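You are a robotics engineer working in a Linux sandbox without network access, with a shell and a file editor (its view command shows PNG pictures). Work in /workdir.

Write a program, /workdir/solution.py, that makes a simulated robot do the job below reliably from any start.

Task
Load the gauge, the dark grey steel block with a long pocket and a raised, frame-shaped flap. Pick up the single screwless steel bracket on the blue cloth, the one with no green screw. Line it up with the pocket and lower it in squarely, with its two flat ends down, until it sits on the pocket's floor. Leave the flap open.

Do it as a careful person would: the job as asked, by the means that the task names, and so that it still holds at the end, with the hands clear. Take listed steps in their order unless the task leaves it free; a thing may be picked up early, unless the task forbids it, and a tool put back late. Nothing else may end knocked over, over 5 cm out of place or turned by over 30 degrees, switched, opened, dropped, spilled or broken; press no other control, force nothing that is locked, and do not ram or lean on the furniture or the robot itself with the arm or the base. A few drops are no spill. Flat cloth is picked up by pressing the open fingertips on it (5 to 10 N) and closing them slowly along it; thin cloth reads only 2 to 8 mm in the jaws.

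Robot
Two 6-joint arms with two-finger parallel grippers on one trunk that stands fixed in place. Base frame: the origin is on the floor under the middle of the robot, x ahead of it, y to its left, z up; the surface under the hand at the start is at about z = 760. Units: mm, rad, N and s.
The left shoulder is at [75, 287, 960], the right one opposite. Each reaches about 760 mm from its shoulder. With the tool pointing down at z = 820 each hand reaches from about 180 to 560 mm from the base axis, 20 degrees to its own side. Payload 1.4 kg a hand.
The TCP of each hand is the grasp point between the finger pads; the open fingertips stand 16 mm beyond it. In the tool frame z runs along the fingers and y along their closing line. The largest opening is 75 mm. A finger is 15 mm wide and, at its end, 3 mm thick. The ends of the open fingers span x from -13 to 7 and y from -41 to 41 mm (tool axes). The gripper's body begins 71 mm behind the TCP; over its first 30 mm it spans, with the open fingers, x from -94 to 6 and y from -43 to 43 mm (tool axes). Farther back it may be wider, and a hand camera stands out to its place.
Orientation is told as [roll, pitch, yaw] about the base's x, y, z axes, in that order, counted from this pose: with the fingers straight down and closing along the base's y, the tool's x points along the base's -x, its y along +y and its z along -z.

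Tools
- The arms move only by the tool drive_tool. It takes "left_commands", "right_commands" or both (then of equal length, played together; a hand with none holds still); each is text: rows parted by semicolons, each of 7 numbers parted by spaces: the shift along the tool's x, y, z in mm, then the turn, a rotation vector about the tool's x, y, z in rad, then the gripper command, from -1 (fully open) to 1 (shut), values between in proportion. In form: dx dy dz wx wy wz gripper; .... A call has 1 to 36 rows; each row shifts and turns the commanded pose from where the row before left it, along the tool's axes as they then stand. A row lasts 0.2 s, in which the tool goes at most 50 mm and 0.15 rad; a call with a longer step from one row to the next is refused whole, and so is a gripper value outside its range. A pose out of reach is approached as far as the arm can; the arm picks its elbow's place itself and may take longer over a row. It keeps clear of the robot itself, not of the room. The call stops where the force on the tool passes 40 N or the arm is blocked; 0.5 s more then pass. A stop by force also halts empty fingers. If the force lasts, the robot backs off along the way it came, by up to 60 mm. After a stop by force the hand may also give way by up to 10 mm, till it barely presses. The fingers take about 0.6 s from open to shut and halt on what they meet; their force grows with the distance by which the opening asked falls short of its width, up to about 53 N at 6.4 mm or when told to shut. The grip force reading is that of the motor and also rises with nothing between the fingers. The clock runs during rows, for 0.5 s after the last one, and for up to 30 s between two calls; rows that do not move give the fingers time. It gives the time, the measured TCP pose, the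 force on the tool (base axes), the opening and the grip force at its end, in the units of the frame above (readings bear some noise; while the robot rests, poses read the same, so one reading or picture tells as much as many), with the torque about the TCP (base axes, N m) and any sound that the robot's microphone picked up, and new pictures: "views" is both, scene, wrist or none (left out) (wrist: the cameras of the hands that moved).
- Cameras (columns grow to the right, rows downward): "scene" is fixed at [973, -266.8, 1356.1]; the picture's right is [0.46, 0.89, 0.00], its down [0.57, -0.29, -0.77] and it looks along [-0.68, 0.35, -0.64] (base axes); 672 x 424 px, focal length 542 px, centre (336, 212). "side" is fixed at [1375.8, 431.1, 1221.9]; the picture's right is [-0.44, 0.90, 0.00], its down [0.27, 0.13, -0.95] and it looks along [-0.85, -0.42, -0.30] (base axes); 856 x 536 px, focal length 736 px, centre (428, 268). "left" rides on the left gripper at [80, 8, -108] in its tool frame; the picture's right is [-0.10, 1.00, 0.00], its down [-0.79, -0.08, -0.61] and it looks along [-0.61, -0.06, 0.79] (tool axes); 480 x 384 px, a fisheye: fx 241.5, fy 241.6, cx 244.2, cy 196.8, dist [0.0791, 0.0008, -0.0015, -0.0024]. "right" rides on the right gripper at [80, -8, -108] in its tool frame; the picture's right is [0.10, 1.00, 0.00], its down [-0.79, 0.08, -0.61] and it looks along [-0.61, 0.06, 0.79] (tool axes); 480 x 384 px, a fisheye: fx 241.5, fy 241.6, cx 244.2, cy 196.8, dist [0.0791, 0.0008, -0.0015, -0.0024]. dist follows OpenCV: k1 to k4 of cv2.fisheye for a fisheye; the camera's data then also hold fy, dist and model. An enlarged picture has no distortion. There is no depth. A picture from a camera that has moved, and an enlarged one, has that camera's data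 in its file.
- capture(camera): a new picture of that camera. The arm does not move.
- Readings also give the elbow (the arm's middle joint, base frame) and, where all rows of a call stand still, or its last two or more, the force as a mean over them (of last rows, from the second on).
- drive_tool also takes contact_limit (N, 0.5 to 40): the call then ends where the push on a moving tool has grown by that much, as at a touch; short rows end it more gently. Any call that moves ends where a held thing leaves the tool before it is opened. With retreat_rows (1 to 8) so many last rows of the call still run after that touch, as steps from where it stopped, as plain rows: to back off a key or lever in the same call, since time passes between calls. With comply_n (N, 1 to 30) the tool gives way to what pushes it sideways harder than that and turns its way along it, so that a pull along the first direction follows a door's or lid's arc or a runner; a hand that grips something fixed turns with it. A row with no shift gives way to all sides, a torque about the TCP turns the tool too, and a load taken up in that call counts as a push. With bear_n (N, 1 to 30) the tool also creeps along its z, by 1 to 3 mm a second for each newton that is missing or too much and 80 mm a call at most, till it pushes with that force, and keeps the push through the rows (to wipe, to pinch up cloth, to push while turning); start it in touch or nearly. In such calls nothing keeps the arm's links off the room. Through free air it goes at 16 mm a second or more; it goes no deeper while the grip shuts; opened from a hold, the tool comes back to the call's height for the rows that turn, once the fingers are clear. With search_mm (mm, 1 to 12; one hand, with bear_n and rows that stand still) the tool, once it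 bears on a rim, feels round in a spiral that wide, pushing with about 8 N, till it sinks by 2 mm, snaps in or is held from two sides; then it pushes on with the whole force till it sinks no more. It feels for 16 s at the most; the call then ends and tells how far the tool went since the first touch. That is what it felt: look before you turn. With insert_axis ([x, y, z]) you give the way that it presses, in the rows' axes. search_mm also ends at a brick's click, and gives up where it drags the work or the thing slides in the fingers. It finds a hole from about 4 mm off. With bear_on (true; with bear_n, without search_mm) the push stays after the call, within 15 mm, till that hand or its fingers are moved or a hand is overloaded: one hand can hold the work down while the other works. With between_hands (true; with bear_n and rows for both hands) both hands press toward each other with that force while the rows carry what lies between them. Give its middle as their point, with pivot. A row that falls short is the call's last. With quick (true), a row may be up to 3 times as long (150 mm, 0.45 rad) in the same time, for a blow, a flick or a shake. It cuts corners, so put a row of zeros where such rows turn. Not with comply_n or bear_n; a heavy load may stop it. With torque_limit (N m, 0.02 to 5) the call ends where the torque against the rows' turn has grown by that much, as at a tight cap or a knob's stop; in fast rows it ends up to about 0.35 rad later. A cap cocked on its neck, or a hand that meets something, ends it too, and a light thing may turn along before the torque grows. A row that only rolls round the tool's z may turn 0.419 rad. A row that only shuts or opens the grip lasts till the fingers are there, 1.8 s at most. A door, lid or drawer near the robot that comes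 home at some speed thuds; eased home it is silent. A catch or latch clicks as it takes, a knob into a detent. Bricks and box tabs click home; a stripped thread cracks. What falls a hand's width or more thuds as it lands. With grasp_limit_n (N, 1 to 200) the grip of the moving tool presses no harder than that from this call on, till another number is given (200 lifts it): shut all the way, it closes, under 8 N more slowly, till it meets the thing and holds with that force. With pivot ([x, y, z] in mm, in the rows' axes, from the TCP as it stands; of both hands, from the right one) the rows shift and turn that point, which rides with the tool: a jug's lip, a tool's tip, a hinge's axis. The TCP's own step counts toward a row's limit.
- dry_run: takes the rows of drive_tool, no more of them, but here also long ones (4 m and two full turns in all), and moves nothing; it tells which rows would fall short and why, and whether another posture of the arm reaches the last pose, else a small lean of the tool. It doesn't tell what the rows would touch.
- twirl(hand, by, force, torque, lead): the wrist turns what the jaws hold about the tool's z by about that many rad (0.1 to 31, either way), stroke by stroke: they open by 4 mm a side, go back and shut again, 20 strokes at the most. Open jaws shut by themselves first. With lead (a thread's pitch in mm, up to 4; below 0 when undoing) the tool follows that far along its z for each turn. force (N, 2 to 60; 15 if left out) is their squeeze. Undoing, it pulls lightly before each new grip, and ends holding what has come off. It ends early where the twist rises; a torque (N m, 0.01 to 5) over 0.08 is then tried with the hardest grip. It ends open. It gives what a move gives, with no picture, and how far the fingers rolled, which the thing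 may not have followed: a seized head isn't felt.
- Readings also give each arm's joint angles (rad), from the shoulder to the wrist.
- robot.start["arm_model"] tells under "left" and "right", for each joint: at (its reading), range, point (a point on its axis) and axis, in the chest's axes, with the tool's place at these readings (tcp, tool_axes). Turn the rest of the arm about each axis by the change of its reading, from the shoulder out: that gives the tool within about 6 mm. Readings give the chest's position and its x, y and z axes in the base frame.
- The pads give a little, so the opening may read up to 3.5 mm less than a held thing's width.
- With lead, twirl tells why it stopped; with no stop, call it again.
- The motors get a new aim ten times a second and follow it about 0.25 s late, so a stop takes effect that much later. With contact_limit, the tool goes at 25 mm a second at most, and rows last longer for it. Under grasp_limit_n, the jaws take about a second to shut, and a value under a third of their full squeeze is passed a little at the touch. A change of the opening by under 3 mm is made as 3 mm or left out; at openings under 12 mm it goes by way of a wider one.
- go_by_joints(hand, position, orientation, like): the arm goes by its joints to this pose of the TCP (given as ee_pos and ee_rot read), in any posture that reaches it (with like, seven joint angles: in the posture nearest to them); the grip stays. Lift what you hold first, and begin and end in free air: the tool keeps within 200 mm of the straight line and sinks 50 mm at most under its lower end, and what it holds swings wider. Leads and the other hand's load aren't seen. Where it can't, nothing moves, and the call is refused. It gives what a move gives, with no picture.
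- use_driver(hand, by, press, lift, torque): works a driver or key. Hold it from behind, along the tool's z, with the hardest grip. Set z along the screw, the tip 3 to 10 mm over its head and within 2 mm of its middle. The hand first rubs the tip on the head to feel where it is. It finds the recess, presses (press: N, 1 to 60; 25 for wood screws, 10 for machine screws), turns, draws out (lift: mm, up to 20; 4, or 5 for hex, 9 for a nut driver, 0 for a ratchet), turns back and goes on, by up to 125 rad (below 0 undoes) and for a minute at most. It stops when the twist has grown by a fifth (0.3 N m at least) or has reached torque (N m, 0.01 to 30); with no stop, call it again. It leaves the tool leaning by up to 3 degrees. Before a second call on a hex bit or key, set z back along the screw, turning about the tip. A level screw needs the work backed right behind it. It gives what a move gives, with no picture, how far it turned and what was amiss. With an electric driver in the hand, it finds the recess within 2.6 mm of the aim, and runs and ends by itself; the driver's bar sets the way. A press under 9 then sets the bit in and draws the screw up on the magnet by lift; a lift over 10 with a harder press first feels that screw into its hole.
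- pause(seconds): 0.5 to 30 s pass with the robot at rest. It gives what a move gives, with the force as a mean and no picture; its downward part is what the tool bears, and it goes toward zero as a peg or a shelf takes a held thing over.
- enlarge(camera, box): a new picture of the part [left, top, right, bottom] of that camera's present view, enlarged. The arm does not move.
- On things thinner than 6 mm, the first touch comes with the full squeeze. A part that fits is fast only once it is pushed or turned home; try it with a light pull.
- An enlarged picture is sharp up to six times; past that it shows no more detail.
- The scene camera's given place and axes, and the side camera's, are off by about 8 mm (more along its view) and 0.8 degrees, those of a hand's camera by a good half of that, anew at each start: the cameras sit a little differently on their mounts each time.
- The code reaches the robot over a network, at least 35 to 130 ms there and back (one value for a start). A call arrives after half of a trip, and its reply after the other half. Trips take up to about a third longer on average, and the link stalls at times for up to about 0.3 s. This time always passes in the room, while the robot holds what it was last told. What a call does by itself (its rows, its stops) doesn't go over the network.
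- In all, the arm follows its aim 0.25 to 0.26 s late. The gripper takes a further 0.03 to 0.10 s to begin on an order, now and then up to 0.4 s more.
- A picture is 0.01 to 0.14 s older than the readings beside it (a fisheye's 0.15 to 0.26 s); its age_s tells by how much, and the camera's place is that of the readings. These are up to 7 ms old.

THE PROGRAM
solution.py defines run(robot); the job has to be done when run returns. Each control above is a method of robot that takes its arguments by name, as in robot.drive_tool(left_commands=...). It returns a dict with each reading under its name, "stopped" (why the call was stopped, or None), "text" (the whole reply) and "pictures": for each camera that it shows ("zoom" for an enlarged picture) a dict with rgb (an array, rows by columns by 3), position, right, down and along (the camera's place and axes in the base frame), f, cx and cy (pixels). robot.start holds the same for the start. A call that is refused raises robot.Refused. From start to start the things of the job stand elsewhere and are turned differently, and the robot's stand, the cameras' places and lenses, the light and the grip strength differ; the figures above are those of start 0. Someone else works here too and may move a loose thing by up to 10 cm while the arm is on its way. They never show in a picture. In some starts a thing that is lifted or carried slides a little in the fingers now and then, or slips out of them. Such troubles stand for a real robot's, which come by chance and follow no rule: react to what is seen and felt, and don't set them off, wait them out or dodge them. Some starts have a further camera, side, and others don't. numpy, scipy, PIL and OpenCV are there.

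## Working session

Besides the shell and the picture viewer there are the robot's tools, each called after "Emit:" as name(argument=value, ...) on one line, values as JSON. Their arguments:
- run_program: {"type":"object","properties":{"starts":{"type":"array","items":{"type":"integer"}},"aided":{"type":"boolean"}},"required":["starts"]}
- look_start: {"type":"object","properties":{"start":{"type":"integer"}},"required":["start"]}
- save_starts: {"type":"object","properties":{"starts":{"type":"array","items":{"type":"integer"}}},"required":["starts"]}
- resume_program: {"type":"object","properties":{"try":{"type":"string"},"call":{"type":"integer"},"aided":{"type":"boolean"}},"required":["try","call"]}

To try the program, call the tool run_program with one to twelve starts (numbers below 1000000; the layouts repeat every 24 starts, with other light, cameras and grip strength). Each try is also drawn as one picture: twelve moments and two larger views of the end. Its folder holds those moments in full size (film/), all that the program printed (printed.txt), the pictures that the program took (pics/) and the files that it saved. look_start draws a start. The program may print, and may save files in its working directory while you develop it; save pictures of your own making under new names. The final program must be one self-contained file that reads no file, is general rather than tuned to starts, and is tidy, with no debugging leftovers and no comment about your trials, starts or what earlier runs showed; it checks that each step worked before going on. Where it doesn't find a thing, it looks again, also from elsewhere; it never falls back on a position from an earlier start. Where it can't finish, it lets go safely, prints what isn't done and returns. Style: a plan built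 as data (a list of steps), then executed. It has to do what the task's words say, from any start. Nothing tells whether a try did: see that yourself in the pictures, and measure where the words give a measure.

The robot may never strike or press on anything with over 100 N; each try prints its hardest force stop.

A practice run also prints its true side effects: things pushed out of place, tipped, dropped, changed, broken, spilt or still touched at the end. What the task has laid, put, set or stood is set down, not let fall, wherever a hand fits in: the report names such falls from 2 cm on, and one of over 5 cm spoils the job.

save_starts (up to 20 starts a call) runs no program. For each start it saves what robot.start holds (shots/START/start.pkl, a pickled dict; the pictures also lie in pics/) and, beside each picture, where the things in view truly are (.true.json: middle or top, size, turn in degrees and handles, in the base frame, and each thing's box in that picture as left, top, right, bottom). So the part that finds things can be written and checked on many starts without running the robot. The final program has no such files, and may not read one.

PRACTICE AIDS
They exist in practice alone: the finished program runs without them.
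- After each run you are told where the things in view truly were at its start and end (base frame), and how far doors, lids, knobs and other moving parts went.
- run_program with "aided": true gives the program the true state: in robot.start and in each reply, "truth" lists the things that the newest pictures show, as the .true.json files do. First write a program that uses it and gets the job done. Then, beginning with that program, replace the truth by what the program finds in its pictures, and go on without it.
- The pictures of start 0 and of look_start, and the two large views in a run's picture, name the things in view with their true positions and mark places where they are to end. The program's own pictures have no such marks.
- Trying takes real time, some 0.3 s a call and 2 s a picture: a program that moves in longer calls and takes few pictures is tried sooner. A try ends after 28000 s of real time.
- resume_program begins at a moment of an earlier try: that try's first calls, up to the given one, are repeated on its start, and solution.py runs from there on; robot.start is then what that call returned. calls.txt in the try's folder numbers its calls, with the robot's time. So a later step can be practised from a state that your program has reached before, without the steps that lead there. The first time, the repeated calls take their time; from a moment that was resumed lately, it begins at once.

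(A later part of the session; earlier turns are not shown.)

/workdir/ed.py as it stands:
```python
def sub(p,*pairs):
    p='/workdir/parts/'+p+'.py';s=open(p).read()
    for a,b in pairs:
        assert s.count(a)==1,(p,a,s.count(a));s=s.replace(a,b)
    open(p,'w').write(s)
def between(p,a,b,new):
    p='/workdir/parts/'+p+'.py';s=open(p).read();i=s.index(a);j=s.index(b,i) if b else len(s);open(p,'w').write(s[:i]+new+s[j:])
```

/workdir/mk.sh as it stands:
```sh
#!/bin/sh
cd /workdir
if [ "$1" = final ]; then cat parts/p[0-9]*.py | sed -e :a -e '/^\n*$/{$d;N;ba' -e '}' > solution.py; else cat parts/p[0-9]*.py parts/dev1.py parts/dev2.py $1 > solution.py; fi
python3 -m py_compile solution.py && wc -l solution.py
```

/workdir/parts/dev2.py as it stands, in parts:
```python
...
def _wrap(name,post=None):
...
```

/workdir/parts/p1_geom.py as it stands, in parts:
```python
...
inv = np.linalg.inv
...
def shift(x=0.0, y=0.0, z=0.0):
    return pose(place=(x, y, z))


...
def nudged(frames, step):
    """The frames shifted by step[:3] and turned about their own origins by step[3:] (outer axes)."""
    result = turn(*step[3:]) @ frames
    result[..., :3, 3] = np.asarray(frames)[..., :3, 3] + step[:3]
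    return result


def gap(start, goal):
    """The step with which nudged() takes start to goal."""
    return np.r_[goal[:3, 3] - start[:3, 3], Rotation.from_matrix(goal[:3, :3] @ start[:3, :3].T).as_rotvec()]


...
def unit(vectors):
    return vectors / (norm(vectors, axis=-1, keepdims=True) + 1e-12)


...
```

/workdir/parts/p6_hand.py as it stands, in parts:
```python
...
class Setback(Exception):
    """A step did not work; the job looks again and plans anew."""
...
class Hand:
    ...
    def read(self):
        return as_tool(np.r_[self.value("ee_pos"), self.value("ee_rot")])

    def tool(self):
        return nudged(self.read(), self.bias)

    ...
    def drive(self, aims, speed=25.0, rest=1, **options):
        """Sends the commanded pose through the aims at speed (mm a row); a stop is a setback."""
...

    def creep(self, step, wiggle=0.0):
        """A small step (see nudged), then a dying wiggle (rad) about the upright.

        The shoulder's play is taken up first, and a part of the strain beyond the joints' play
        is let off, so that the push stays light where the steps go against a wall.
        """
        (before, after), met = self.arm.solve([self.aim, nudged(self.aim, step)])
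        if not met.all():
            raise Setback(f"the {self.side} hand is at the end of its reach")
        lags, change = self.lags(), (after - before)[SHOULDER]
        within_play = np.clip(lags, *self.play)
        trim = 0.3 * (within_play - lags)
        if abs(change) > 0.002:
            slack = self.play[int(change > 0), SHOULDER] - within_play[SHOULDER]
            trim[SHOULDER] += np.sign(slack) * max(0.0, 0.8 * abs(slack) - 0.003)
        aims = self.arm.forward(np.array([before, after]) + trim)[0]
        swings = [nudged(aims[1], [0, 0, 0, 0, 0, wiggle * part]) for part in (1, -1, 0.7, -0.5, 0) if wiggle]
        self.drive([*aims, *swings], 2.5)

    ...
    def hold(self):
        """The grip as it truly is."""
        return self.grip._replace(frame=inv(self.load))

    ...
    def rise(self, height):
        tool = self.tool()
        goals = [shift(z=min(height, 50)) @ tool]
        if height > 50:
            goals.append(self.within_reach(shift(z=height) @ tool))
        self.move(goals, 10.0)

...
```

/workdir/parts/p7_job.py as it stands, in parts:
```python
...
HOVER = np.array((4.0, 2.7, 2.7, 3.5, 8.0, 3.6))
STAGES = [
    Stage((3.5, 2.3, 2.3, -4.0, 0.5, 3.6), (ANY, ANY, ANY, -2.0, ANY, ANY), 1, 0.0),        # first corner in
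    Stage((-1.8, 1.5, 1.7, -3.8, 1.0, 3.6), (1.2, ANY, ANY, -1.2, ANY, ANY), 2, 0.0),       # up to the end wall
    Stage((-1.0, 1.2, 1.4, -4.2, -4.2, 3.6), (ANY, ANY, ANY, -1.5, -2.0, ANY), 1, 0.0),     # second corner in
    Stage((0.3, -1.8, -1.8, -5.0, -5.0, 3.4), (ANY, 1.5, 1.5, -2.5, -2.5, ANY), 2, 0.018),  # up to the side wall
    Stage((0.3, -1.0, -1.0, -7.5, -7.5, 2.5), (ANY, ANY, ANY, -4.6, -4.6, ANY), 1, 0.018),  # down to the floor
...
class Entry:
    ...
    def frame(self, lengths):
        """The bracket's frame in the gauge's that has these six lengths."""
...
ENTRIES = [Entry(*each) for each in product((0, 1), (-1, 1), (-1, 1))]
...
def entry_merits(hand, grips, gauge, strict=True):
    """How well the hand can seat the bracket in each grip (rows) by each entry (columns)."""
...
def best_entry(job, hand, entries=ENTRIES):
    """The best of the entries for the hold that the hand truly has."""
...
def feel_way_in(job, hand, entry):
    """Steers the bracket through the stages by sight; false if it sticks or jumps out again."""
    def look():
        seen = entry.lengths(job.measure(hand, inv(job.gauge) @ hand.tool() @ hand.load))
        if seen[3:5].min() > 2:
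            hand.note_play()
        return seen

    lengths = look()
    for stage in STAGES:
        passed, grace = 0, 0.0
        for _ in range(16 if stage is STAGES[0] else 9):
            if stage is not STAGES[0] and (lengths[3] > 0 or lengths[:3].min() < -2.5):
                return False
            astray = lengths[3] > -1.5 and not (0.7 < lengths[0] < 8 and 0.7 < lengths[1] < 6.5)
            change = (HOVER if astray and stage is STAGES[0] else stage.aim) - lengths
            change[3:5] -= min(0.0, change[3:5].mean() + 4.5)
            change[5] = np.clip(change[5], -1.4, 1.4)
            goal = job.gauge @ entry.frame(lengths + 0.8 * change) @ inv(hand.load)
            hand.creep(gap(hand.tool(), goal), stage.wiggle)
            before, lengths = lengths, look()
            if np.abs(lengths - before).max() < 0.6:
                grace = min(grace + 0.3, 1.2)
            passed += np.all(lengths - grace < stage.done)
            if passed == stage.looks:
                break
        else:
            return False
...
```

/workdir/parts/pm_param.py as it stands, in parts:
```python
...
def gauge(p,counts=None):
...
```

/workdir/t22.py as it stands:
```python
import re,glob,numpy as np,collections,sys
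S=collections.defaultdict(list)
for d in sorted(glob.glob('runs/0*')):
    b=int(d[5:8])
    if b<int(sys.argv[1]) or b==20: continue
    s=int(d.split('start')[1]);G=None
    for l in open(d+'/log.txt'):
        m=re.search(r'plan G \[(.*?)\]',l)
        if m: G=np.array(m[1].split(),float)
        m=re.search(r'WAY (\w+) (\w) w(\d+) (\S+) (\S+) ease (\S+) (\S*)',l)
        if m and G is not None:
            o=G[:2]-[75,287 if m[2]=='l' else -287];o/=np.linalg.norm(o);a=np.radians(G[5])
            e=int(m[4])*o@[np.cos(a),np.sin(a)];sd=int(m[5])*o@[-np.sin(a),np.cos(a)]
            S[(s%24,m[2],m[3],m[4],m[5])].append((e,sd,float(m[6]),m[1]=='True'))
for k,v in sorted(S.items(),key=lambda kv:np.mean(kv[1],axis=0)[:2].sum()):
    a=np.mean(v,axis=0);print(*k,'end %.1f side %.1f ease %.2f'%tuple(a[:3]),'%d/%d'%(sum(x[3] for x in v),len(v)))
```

```bash
cd /workdir && cat > e.py <<'E'
from ed import *
sub('p6_hand',
('''    def creep(self, step, wiggle=0.0):
        """A small step (see nudged), then a dying wiggle (rad) about the upright.

        The shoulder's play is taken up first, and a part of the strain beyond the joints' play
        is let off, so that the push stays light where the steps go against a wall.
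        """''','''    def creep(self, step, wiggle, may_rise):
        """A small step (see nudged), then a dying wiggle (rad) about the upright.

        The shoulder's play is taken up first, upward only if the hand may rise. A part of the strain
        beyond the joints' play is let off, so that the push stays light where steps go against a wall.
        """'''),
("if abs(change) > 0.002:","if change > 0.002 or (may_rise and change < -0.002):"))
sub('p7_job',
("""            change[5] = np.clip""","""            change[3:5] -= 0.0 if first else max(0.0, change[3:5].min())
            change[5] = np.clip"""),
("stage.wiggle)","stage.wiggle, may_rise=first)"),
("passed, grace = 0, 0.0","first, passed, grace = stage is STAGES[0], 0, 0.0"),
("16 if stage is STAGES[0] else 9","16 if first else 9"),
("if stage is not STAGES[0] and","if not first and"),
("astray and stage is STAGES[0] else","astray and first else"))
E
python3 e.py; cat > parts/x7.py <<'E'

# ---- inward entries, repeated
def lower_in(job,hand):
    for k in range(8):
        held = inv(job.gauge) @ hand.tool() @ hand.load
        es=[e for e in ENTRIES if (held @ e.flip)[0, 0] > 0]
        ok=entry_merits(hand,[hand.hold()],job.gauge,strict=False)[0]
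        es=[e for e in es if ok[ENTRIES.index(e)]>-np.inf]
        o=unit(((job.gauge[:3, 3] - hand.arm.points[0]) @ job.gauge[:3, :3])[:2])
        entry=min(es,key=lambda e:o@(e.end,e.side)) if k<4 else best_entry(job,hand,es)
        start = job.gauge @ shift(0, -10, 9) @ entry.frame(HOVER) @ inv(hand.load)
        hand.drive([nudged(hand.aim, gap(hand.tool(), start))], 4.0)
        if feel_way_in(job, hand, entry) and k>=5: return
        hand.drive([hand.read(), shift(z=20) @ hand.read()], 4.0)
    raise Setback("the bracket would not enter the pocket")
_wrap('lower_in')
E
./mk.sh parts/x7.py; grep -n "def feel_way_in" -A34 parts/p7_job.py | tail -26
```

```text
1741 solution.py
416-    for stage in STAGES:
417-        first, passed, grace = stage is STAGES[0], 0, 0.0
418-        for _ in range(16 if first else 9):
419-            if not first and (lengths[3] > 0 or lengths[:3].min() < -2.5):
420-                return False
421-            astray = lengths[3] > -1.5 and not (0.7 < lengths[0] < 8 and 0.7 < lengths[1] < 6.5)
422-            change = (HOVER if astray and first else stage.aim) - lengths
423-            change[3:5] -= min(0.0, change[3:5].mean() + 4.5)
424-            change[3:5] -= 0.0 if first else max(0.0, change[3:5].min())
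425-            change[5] = np.clip(change[5], -1.4, 1.4)
426-            goal = job.gauge @ entry.frame(lengths + 0.8 * change) @ inv(hand.load)
427-            hand.creep(gap(hand.tool(), goal), stage.wiggle, may_rise=first)
428-            before, lengths = lengths, look()
429-            if np.abs(lengths - before).max() < 0.6:
430-                grace = min(grace + 0.3, 1.2)
431-            passed += np.all(lengths - grace < stage.done)
432-            if passed == stage.looks:
433-                break
434-        else:
435-            return False
436-    return True
437-
438-
439-def let_go(job, hand):
440-    job.note_parting(hand)
441-    hand.release()
```

Emit:
run_program(starts=[52,1012,103,94], aided=true)

```text
start 52: the program crashed; ended at 524 s after 236 calls; force stops 0; side effects: reject is still touched; picture: runs/025_start52/film.png
truly, at the start (base frame, mm): screwless steel bracket middle [456.0, 114.0, 770.0], turned -72.0 degrees; pocket of the gauge top [544.0, -90.0, 769.0], turned 152.0 degrees; flap of the gauge middle [528.0, -120.0, 821.0], turned to 100.0 degrees (shut 0.0, open 100.0); steel pocket gauge middle [546.0, -86.0, 772.0], turned 152.0 degrees; brown liner paper middle [420.0, 400.0, 760.0], its own corners [[557.0, 239.0, 760.0], [533.0, 578.0, 760.0], [283.0, 561.0, 760.0], [307.0, 222.0, 760.0]], 100% lying open
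truly, at the end (base frame, mm): screwless steel bracket middle [544.0, -90.0, 785.0], turned -28.0 degrees; pocket of the gauge top [544.0, -90.0, 769.0], turned 152.0 degrees; steel pocket gauge middle [546.0, -86.0, 772.0], turned 152.0 degrees; flap of the gauge middle [528.0, -120.0, 821.0], turned to 100.0 degrees (shut 0.0, open 100.0); cream rag middle [540.0, -543.0, 777.0], its own corners [[533.0, -566.0, 761.0], [449.0, -557.0, 779.0], [533.0, -414.0, 761.0], [624.0, -553.0, 761.0]], 35% lying open
truly, parts that move: flap of the gauge turns from 0 (shut) to 100 (open) degrees: 100 at the start, 100 to 100 on the way, 100 at the end
Traceback (most recent call last):
  File "solution.py", line 1722, in run
    try: _run(R)
         ~~~~^^^
  File "solution.py", line 1622, in run
    if carry_out(job, PREPARATION) and carry_out(job, job.plan):
                                       ~~~~~~~~~^^^^^^^^^^^^^^^
  File "solution.py", line 1612, in carry_out
    action(job, *arguments)
    ~~~~~~^^^^^^^^^^^^^^^^^
  File "solution.py", line 1667, in g
    try: r=f(*a,**k)
           ~^^^^^^^^
  File "solution.py", line 1735, in lower_in
    entry=min(es,key=lambda e:o@(e.end,e.side)) if k<4 else best_entry(job,hand,es)
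                                                            ~~~~~~~~~~^^^^^^^^^^^^^
  File "solution.py", line 1327, in best_entry
    merit, index = max((merits[ENTRIES.index(entry)], k) for k, entry in enumerate(entries))
                   ~~~^^^^^^^^^^^^^^^^^^^^^^^^^^^^^^^^^^^^^^^^^^^^^^^^^^^^^^^^^^^^^^^^^^^^^^
ValueError: max() iterable argument is empty

start 1012: the program ran to its end; ended at 350 s after 281 calls; force stops 0; side effects: none; picture: runs/025_start1012/film.png
truly, at the start (base frame, mm): screwless steel bracket middle [456.0, 114.0, 770.0], turned -72.0 degrees; pocket of the gauge top [544.0, -90.0, 769.0], turned 152.0 degrees; brown liner paper middle [420.0, 400.0, 760.0], its own corners [[556.0, 239.0, 760.0], [533.0, 579.0, 760.0], [283.0, 561.0, 760.0], [307.0, 222.0, 760.0]], 100% lying open; flap of the gauge middle [528.0, -120.0, 821.0], turned to 100.0 degrees (shut 0.0, open 100.0); steel pocket gauge middle [546.0, -86.0, 772.0], turned 152.0 degrees
truly, at the end (base frame, mm): screwless steel bracket middle [544.0, -90.0, 780.0], turned -28.0 degrees; pocket of the gauge top [544.0, -90.0, 769.0], turned 152.0 degrees; brown liner paper middle [420.0, 400.0, 760.0], its own corners [[556.0, 239.0, 760.0], [533.0, 579.0, 760.0], [283.0, 561.0, 760.0], [307.0, 222.0, 760.0]], 100% lying open; cream rag middle [540.0, -543.0, 777.0], its own corners [[533.0, -566.0, 761.0], [449.0, -556.0, 779.0], [533.0, -413.0, 761.0], [624.0, -553.0, 761.0]], 35% lying open; flap of the gauge middle [528.0, -120.0, 821.0], turned to 100.0 degrees (shut 0.0, open 100.0)
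truly, parts that move: flap of the gauge turns from 0 (shut) to 100 (open) degrees: 100 at the start, 100 to 100 on the way, 100 at the end

start 103: the program crashed; ended at 224 s after 171 calls; force stops 0; side effects: reject is still touched; picture: runs/025_start103/film.png
truly, at the start (base frame, mm): screwless steel bracket middle [356.0, 116.0, 770.0], turned -112.0 degrees; pocket of the gauge top [348.0, -134.0, 769.0], turned -64.0 degrees; flap of the gauge middle [379.0, -119.0, 821.0], turned to 100.0 degrees (shut 0.0, open 100.0); steel pocket gauge middle [344.0, -136.0, 772.0], turned -64.0 degrees; brown liner paper middle [370.0, 400.0, 760.0], its own corners [[507.0, 239.0, 760.0], [483.0, 578.0, 760.0], [233.0, 561.0, 760.0], [257.0, 222.0, 760.0]], 100% lying open; cream rag middle [490.0, -543.0, 777.0], its own corners [[483.0, -566.0, 761.0], [399.0, -557.0, 779.0], [483.0, -414.0, 761.0], [574.0, -553.0, 761.0]], 35% lying open
truly, at the end (base frame, mm): screwless steel bracket middle [344.0, -136.0, 797.0], turned -65.0 degrees; pocket of the gauge top [348.0, -134.0, 769.0], turned -64.0 degrees; flap of the gauge middle [379.0, -119.0, 821.0], turned to 100.0 degrees (shut 0.0, open 100.0); steel pocket gauge middle [344.0, -136.0, 772.0], turned -64.0 degrees; brown liner paper middle [370.0, 400.0, 760.0], its own corners [[507.0, 239.0, 760.0], [483.0, 578.0, 760.0], [233.0, 561.0, 760.0], [257.0, 222.0, 760.0]], 100% lying open; cream rag middle [490.0, -543.0, 777.0], its own corners [[483.0, -566.0, 761.0], [399.0, -557.0, 779.0], [483.0, -414.0, 761.0], [574.0, -553.0, 761.0]], 35% lying open
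truly, parts that move: flap of the gauge turns from 0 (shut) to 100 (open) degrees: 100 at the start, 100 to 100 on the way, 100 at the end
Traceback (most recent call last):
  File "solution.py", line 1722, in run
    try: _run(R)
         ~~~~^^^
  File "solution.py", line 1622, in run
    if carry_out(job, PREPARATION) and carry_out(job, job.plan):
                                       ~~~~~~~~~^^^^^^^^^^^^^^^
  File "solution.py", line 1612, in carry_out
    action(job, *arguments)
    ~~~~~~^^^^^^^^^^^^^^^^^
  File "solution.py", line 1667, in g
    try: r=f(*a,**k)
           ~^^^^^^^^
  File "solution.py", line 1735, in lower_in
    entry=min(es,key=lambda e:o@(e.end,e.side)) if k<4 else best_entry(job,hand,es)
          ~~~^^^^^^^^^^^^^^^^^^^^^^^^^^^^^^^^^^
ValueError: min() iterable argument is empty

start 94: the program ran to its end; ended at 597 s after 322 calls; force stops 0; side effects: none; picture: runs/025_start94/film.png
truly, at the start (base frame, mm): screwless steel bracket middle [446.0, 86.0, 770.0], turned 99.0 degrees; pocket of the gauge top [422.0, -218.0, 769.0], turned -47.0 degrees; flap of the gauge middle [447.0, -195.0, 821.0], turned to 100.0 degrees (shut 0.0, open 100.0); steel pocket gauge middle [419.0, -221.0, 772.0], turned -47.0 degrees; brown liner paper middle [420.0, 350.0, 760.0], its own corners [[556.0, 189.0, 760.0], [533.0, 529.0, 760.0], [283.0, 511.0, 760.0], [307.0, 172.0, 760.0]], 100% lying open
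truly, at the end (base frame, mm): screwless steel bracket middle [423.0, -217.0, 780.0], turned 133.0 degrees; pocket of the gauge top [423.0, -217.0, 769.0], turned -47.0 degrees; brown liner paper middle [420.0, 350.0, 760.0], its own corners [[556.0, 189.0, 760.0], [533.0, 529.0, 760.0], [283.0, 511.0, 760.0], [307.0, 172.0, 760.0]], 100% lying open; flap of the gauge middle [447.0, -194.0, 821.0], turned to 100.0 degrees (shut 0.0, open 100.0); steel pocket gauge middle [420.0, -220.0, 772.0], turned -47.0 degrees; cream rag middle [540.0, -593.0, 777.0], its own corners [[533.0, -616.0, 761.0], [449.0, -606.0, 779.0], [533.0, -463.0, 761.0], [624.0, -603.0, 761.0]], 35% lying open
truly, parts that move: flap of the gauge turns from 0 (shut) to 100 (open) degrees: 100 at the start, 100 to 100 on the way, 100 at the end
```

```bash
cd /workdir && ls && ls runs | tail -3 && python3 t22.py 25; cat sm.sh; cat mk.sh
```

```text
__pycache__
ba.py
bak
e.py
ed.py
good_dev_014.py
lg.sh
lib.py
lib2.py
lst.py
mk.sh
mont.py
ov.py
parts
pics
plot.py
rect.py
runs
shots
sm.sh
solution.py
st.py
start0
t1.py
t10.py
t11.py
t12.py
t13.py
t14.py
t15.py
t16.py
t17.py
t18.py
t19.py
t2.py
t20.py
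t21.py
t22.py
t3.py
t4.py
t5.py
t6.py
t7.py
t8.py
t9.py
tile.py
v
025_start103
025_start52
025_start94
22 r 67 -1 -1 end -0.5 side -0.8 ease 0.66 1/4
4 l 12 1 -1 end -1.0 side -0.2 ease 0.10 8/8
7 r 12 1 -1 end 0.0 side -1.0 ease 0.48 2/3
4 l 12 1 1 end -1.0 side 0.2 ease 0.10 2/2
4 l 12 -1 -1 end 1.0 side -0.2 ease 0.12 1/1
22 r 67 1 1 end 0.5 side 0.8 ease 0.70 2/2
#!/bin/sh
# sm.sh [pattern] : summary of the last batch
b=$(ls /workdir/runs | tail -1 | cut -d_ -f1)
for d in $(ls -dv /workdir/runs/${b}_*); do echo "== ${d##*start}"; grep -E "${1:-WAY|!!|measure}" $d/log.txt | grep -v '>>' | sed 's/  */ /g; s/\[ /[/g; s/\.0\b//g; s/\. / /g; s/\.\]/]/g; s/ \]/]/g; s/, / /g' | cut -c1-170 | head -${2:-12}; done
#!/bin/sh
cd /workdir
if [ "$1" = final ]; then cat parts/p[0-9]*.py | sed -e :a -e '/^\n*$/{$d;N;ba' -e '}' > solution.py; else cat parts/p[0-9]*.py parts/dev1.py parts/dev2.py $1 > solution.py; fi
python3 -m py_compile solution.py && wc -l solution.py
```

```bash
cd /workdir && diff -r bak/023 parts | head -120; cat parts/x7.py
```

```text
Only in parts: dev0.py
Only in parts: dev1.py
Only in parts: dev2.py
diff -r bak/023/p6_hand.py parts/p6_hand.py
210c210
<     def creep(self, step, wiggle=0.0):
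---
>     def creep(self, step, wiggle, may_rise):
213,214c213,214
<         The shoulder's play is taken up first, and a part of the strain beyond the joints' play
<         is let off, so that the push stays light where the steps go against a wall.
---
>         The shoulder's play is taken up first, upward only if the hand may rise. A part of the strain
>         beyond the joints' play is let off, so that the push stays light where steps go against a wall.
222c222
<         if abs(change) > 0.002:
---
>         if change > 0.002 or (may_rise and change < -0.002):
diff -r bak/023/p7_job.py parts/p7_job.py
417,419c417,419
<         passed, grace = 0, 0.0
<         for _ in range(16 if stage is STAGES[0] else 9):
<             if stage is not STAGES[0] and (lengths[3] > 0 or lengths[:3].min() < -2.5):
---
>         first, passed, grace = stage is STAGES[0], 0, 0.0
>         for _ in range(16 if first else 9):
>             if not first and (lengths[3] > 0 or lengths[:3].min() < -2.5):
422c422
<             change = (HOVER if astray and stage is STAGES[0] else stage.aim) - lengths
---
>             change = (HOVER if astray and first else stage.aim) - lengths
423a424
>             change[3:5] -= 0.0 if first else max(0.0, change[3:5].min())
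426c427
<             hand.creep(gap(hand.tool(), goal), stage.wiggle)
---
>             hand.creep(gap(hand.tool(), goal), stage.wiggle, may_rise=first)
Only in parts: pm_param.py
Only in parts: x1.py
Only in parts: x2.py
Only in parts: x3.py
Only in parts: x4.py
Only in parts: x5.py
Only in parts: x6.py
Only in parts: x7.py

# ---- inward entries, repeated
def lower_in(job,hand):
    for k in range(8):
        held = inv(job.gauge) @ hand.tool() @ hand.load
        es=[e for e in ENTRIES if (held @ e.flip)[0, 0] > 0]
        ok=entry_merits(hand,[hand.hold()],job.gauge,strict=False)[0]
        es=[e for e in es if ok[ENTRIES.index(e)]>-np.inf]
        o=unit(((job.gauge[:3, 3] - hand.arm.points[0]) @ job.gauge[:3, :3])[:2])
        entry=min(es,key=lambda e:o@(e.end,e.side)) if k<4 else best_entry(job,hand,es)
        start = job.gauge @ shift(0, -10, 9) @ entry.frame(HOVER) @ inv(hand.load)
        hand.drive([nudged(hand.aim, gap(hand.tool(), start))], 4.0)
        if feel_way_in(job, hand, entry) and k>=5: return
        hand.drive([hand.read(), shift(z=20) @ hand.read()], 4.0)
    raise Setback("the bracket would not enter the pocket")
_wrap('lower_in')
```

```bash
cd /workdir && ./sm.sh 'WAY|!!' 20; cat t22.py
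```

```text
== 52
71 WAY True l w12 1 -1 ease 0.10 -0000011112233345555
108 WAY True l w12 1 -1 ease 0.11 -00001122333345555
149 WAY True l w12 1 -1 ease 0.11 -0000011111223345555
192 WAY True l w12 1 -1 ease 0.12 -00000111112223345555
235 WAY True l w12 -1 -1 ease 0.12 -00000112233333345555
236 !! lower_in ValueError('max() iterable argument is empty') ([544 -90 785] -28 0 [774 795])
== 94
71 WAY True r w67 -1 -1 ease 0.72 -000001112233334555
124 WAY False r w67 -1 -1 ease 0.64 -0000011112233333444444444
177 WAY False r w67 -1 -1 ease 0.64 -0000011122233333444444444
234 WAY False r w67 -1 -1 ease 0.64 -000000011112233333444444444
273 WAY True r w67 1 1 ease 0.70 -000000011223345555
316 WAY True r w67 1 1 ease 0.71 -00000000001122334555
== 103
76 WAY True r w12 1 -1 ease 0.47 -00000111223334555
115 WAY True r w12 1 -1 ease 0.47 -000000111223334555
170 WAY False r w12 1 -1 ease 0.51 -00000011122333444555555555
171 !! lower_in ValueError('min() iterable argument is empty') ([344 -136 797] -65 5 [785 808])
== 1012
72 WAY True l w12 1 -1 ease 0.10 -00001111122333345555
115 WAY True l w12 1 -1 ease 0.10 -00000111111223345555
158 WAY True l w12 1 -1 ease 0.09 -00000111112233455555
199 WAY True l w12 1 -1 ease 0.10 -0000011111233344555
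240 WAY True l w12 1 1 ease 0.10 -0000011111223345555
275 WAY True l w12 1 1 ease 0.09 -0000011223345555
import re,glob,numpy as np,collections,sys
S=collections.defaultdict(list)
for d in sorted(glob.glob('runs/0*')):
    b=int(d[5:8])
    if b<int(sys.argv[1]) or b==20: continue
    s=int(d.split('start')[1]);G=None
    for l in open(d+'/log.txt'):
        m=re.search(r'plan G \[(.*?)\]',l)
        if m: G=np.array(m[1].split(),float)
        m=re.search(r'WAY (\w+) (\w) w(\d+) (\S+) (\S+) ease (\S+) (\S*)',l)
        if m and G is not None:
            o=G[:2]-[75,287 if m[2]=='l' else -287];o/=np.linalg.norm(o);a=np.radians(G[5])
            e=int(m[4])*o@[np.cos(a),np.sin(a)];sd=int(m[5])*o@[-np.sin(a),np.cos(a)]
            S[(s%24,m[2],m[3],m[4],m[5])].append((e,sd,float(m[6]),m[1]=='True'))
for k,v in sorted(S.items(),key=lambda kv:np.mean(kv[1],axis=0)[:2].sum()):
    a=np.mean(v,axis=0);print(*k,'end %.1f side %.1f ease %.2f'%tuple(a[:3]),'%d/%d'%(sum(x[3] for x in v),len(v)))
```

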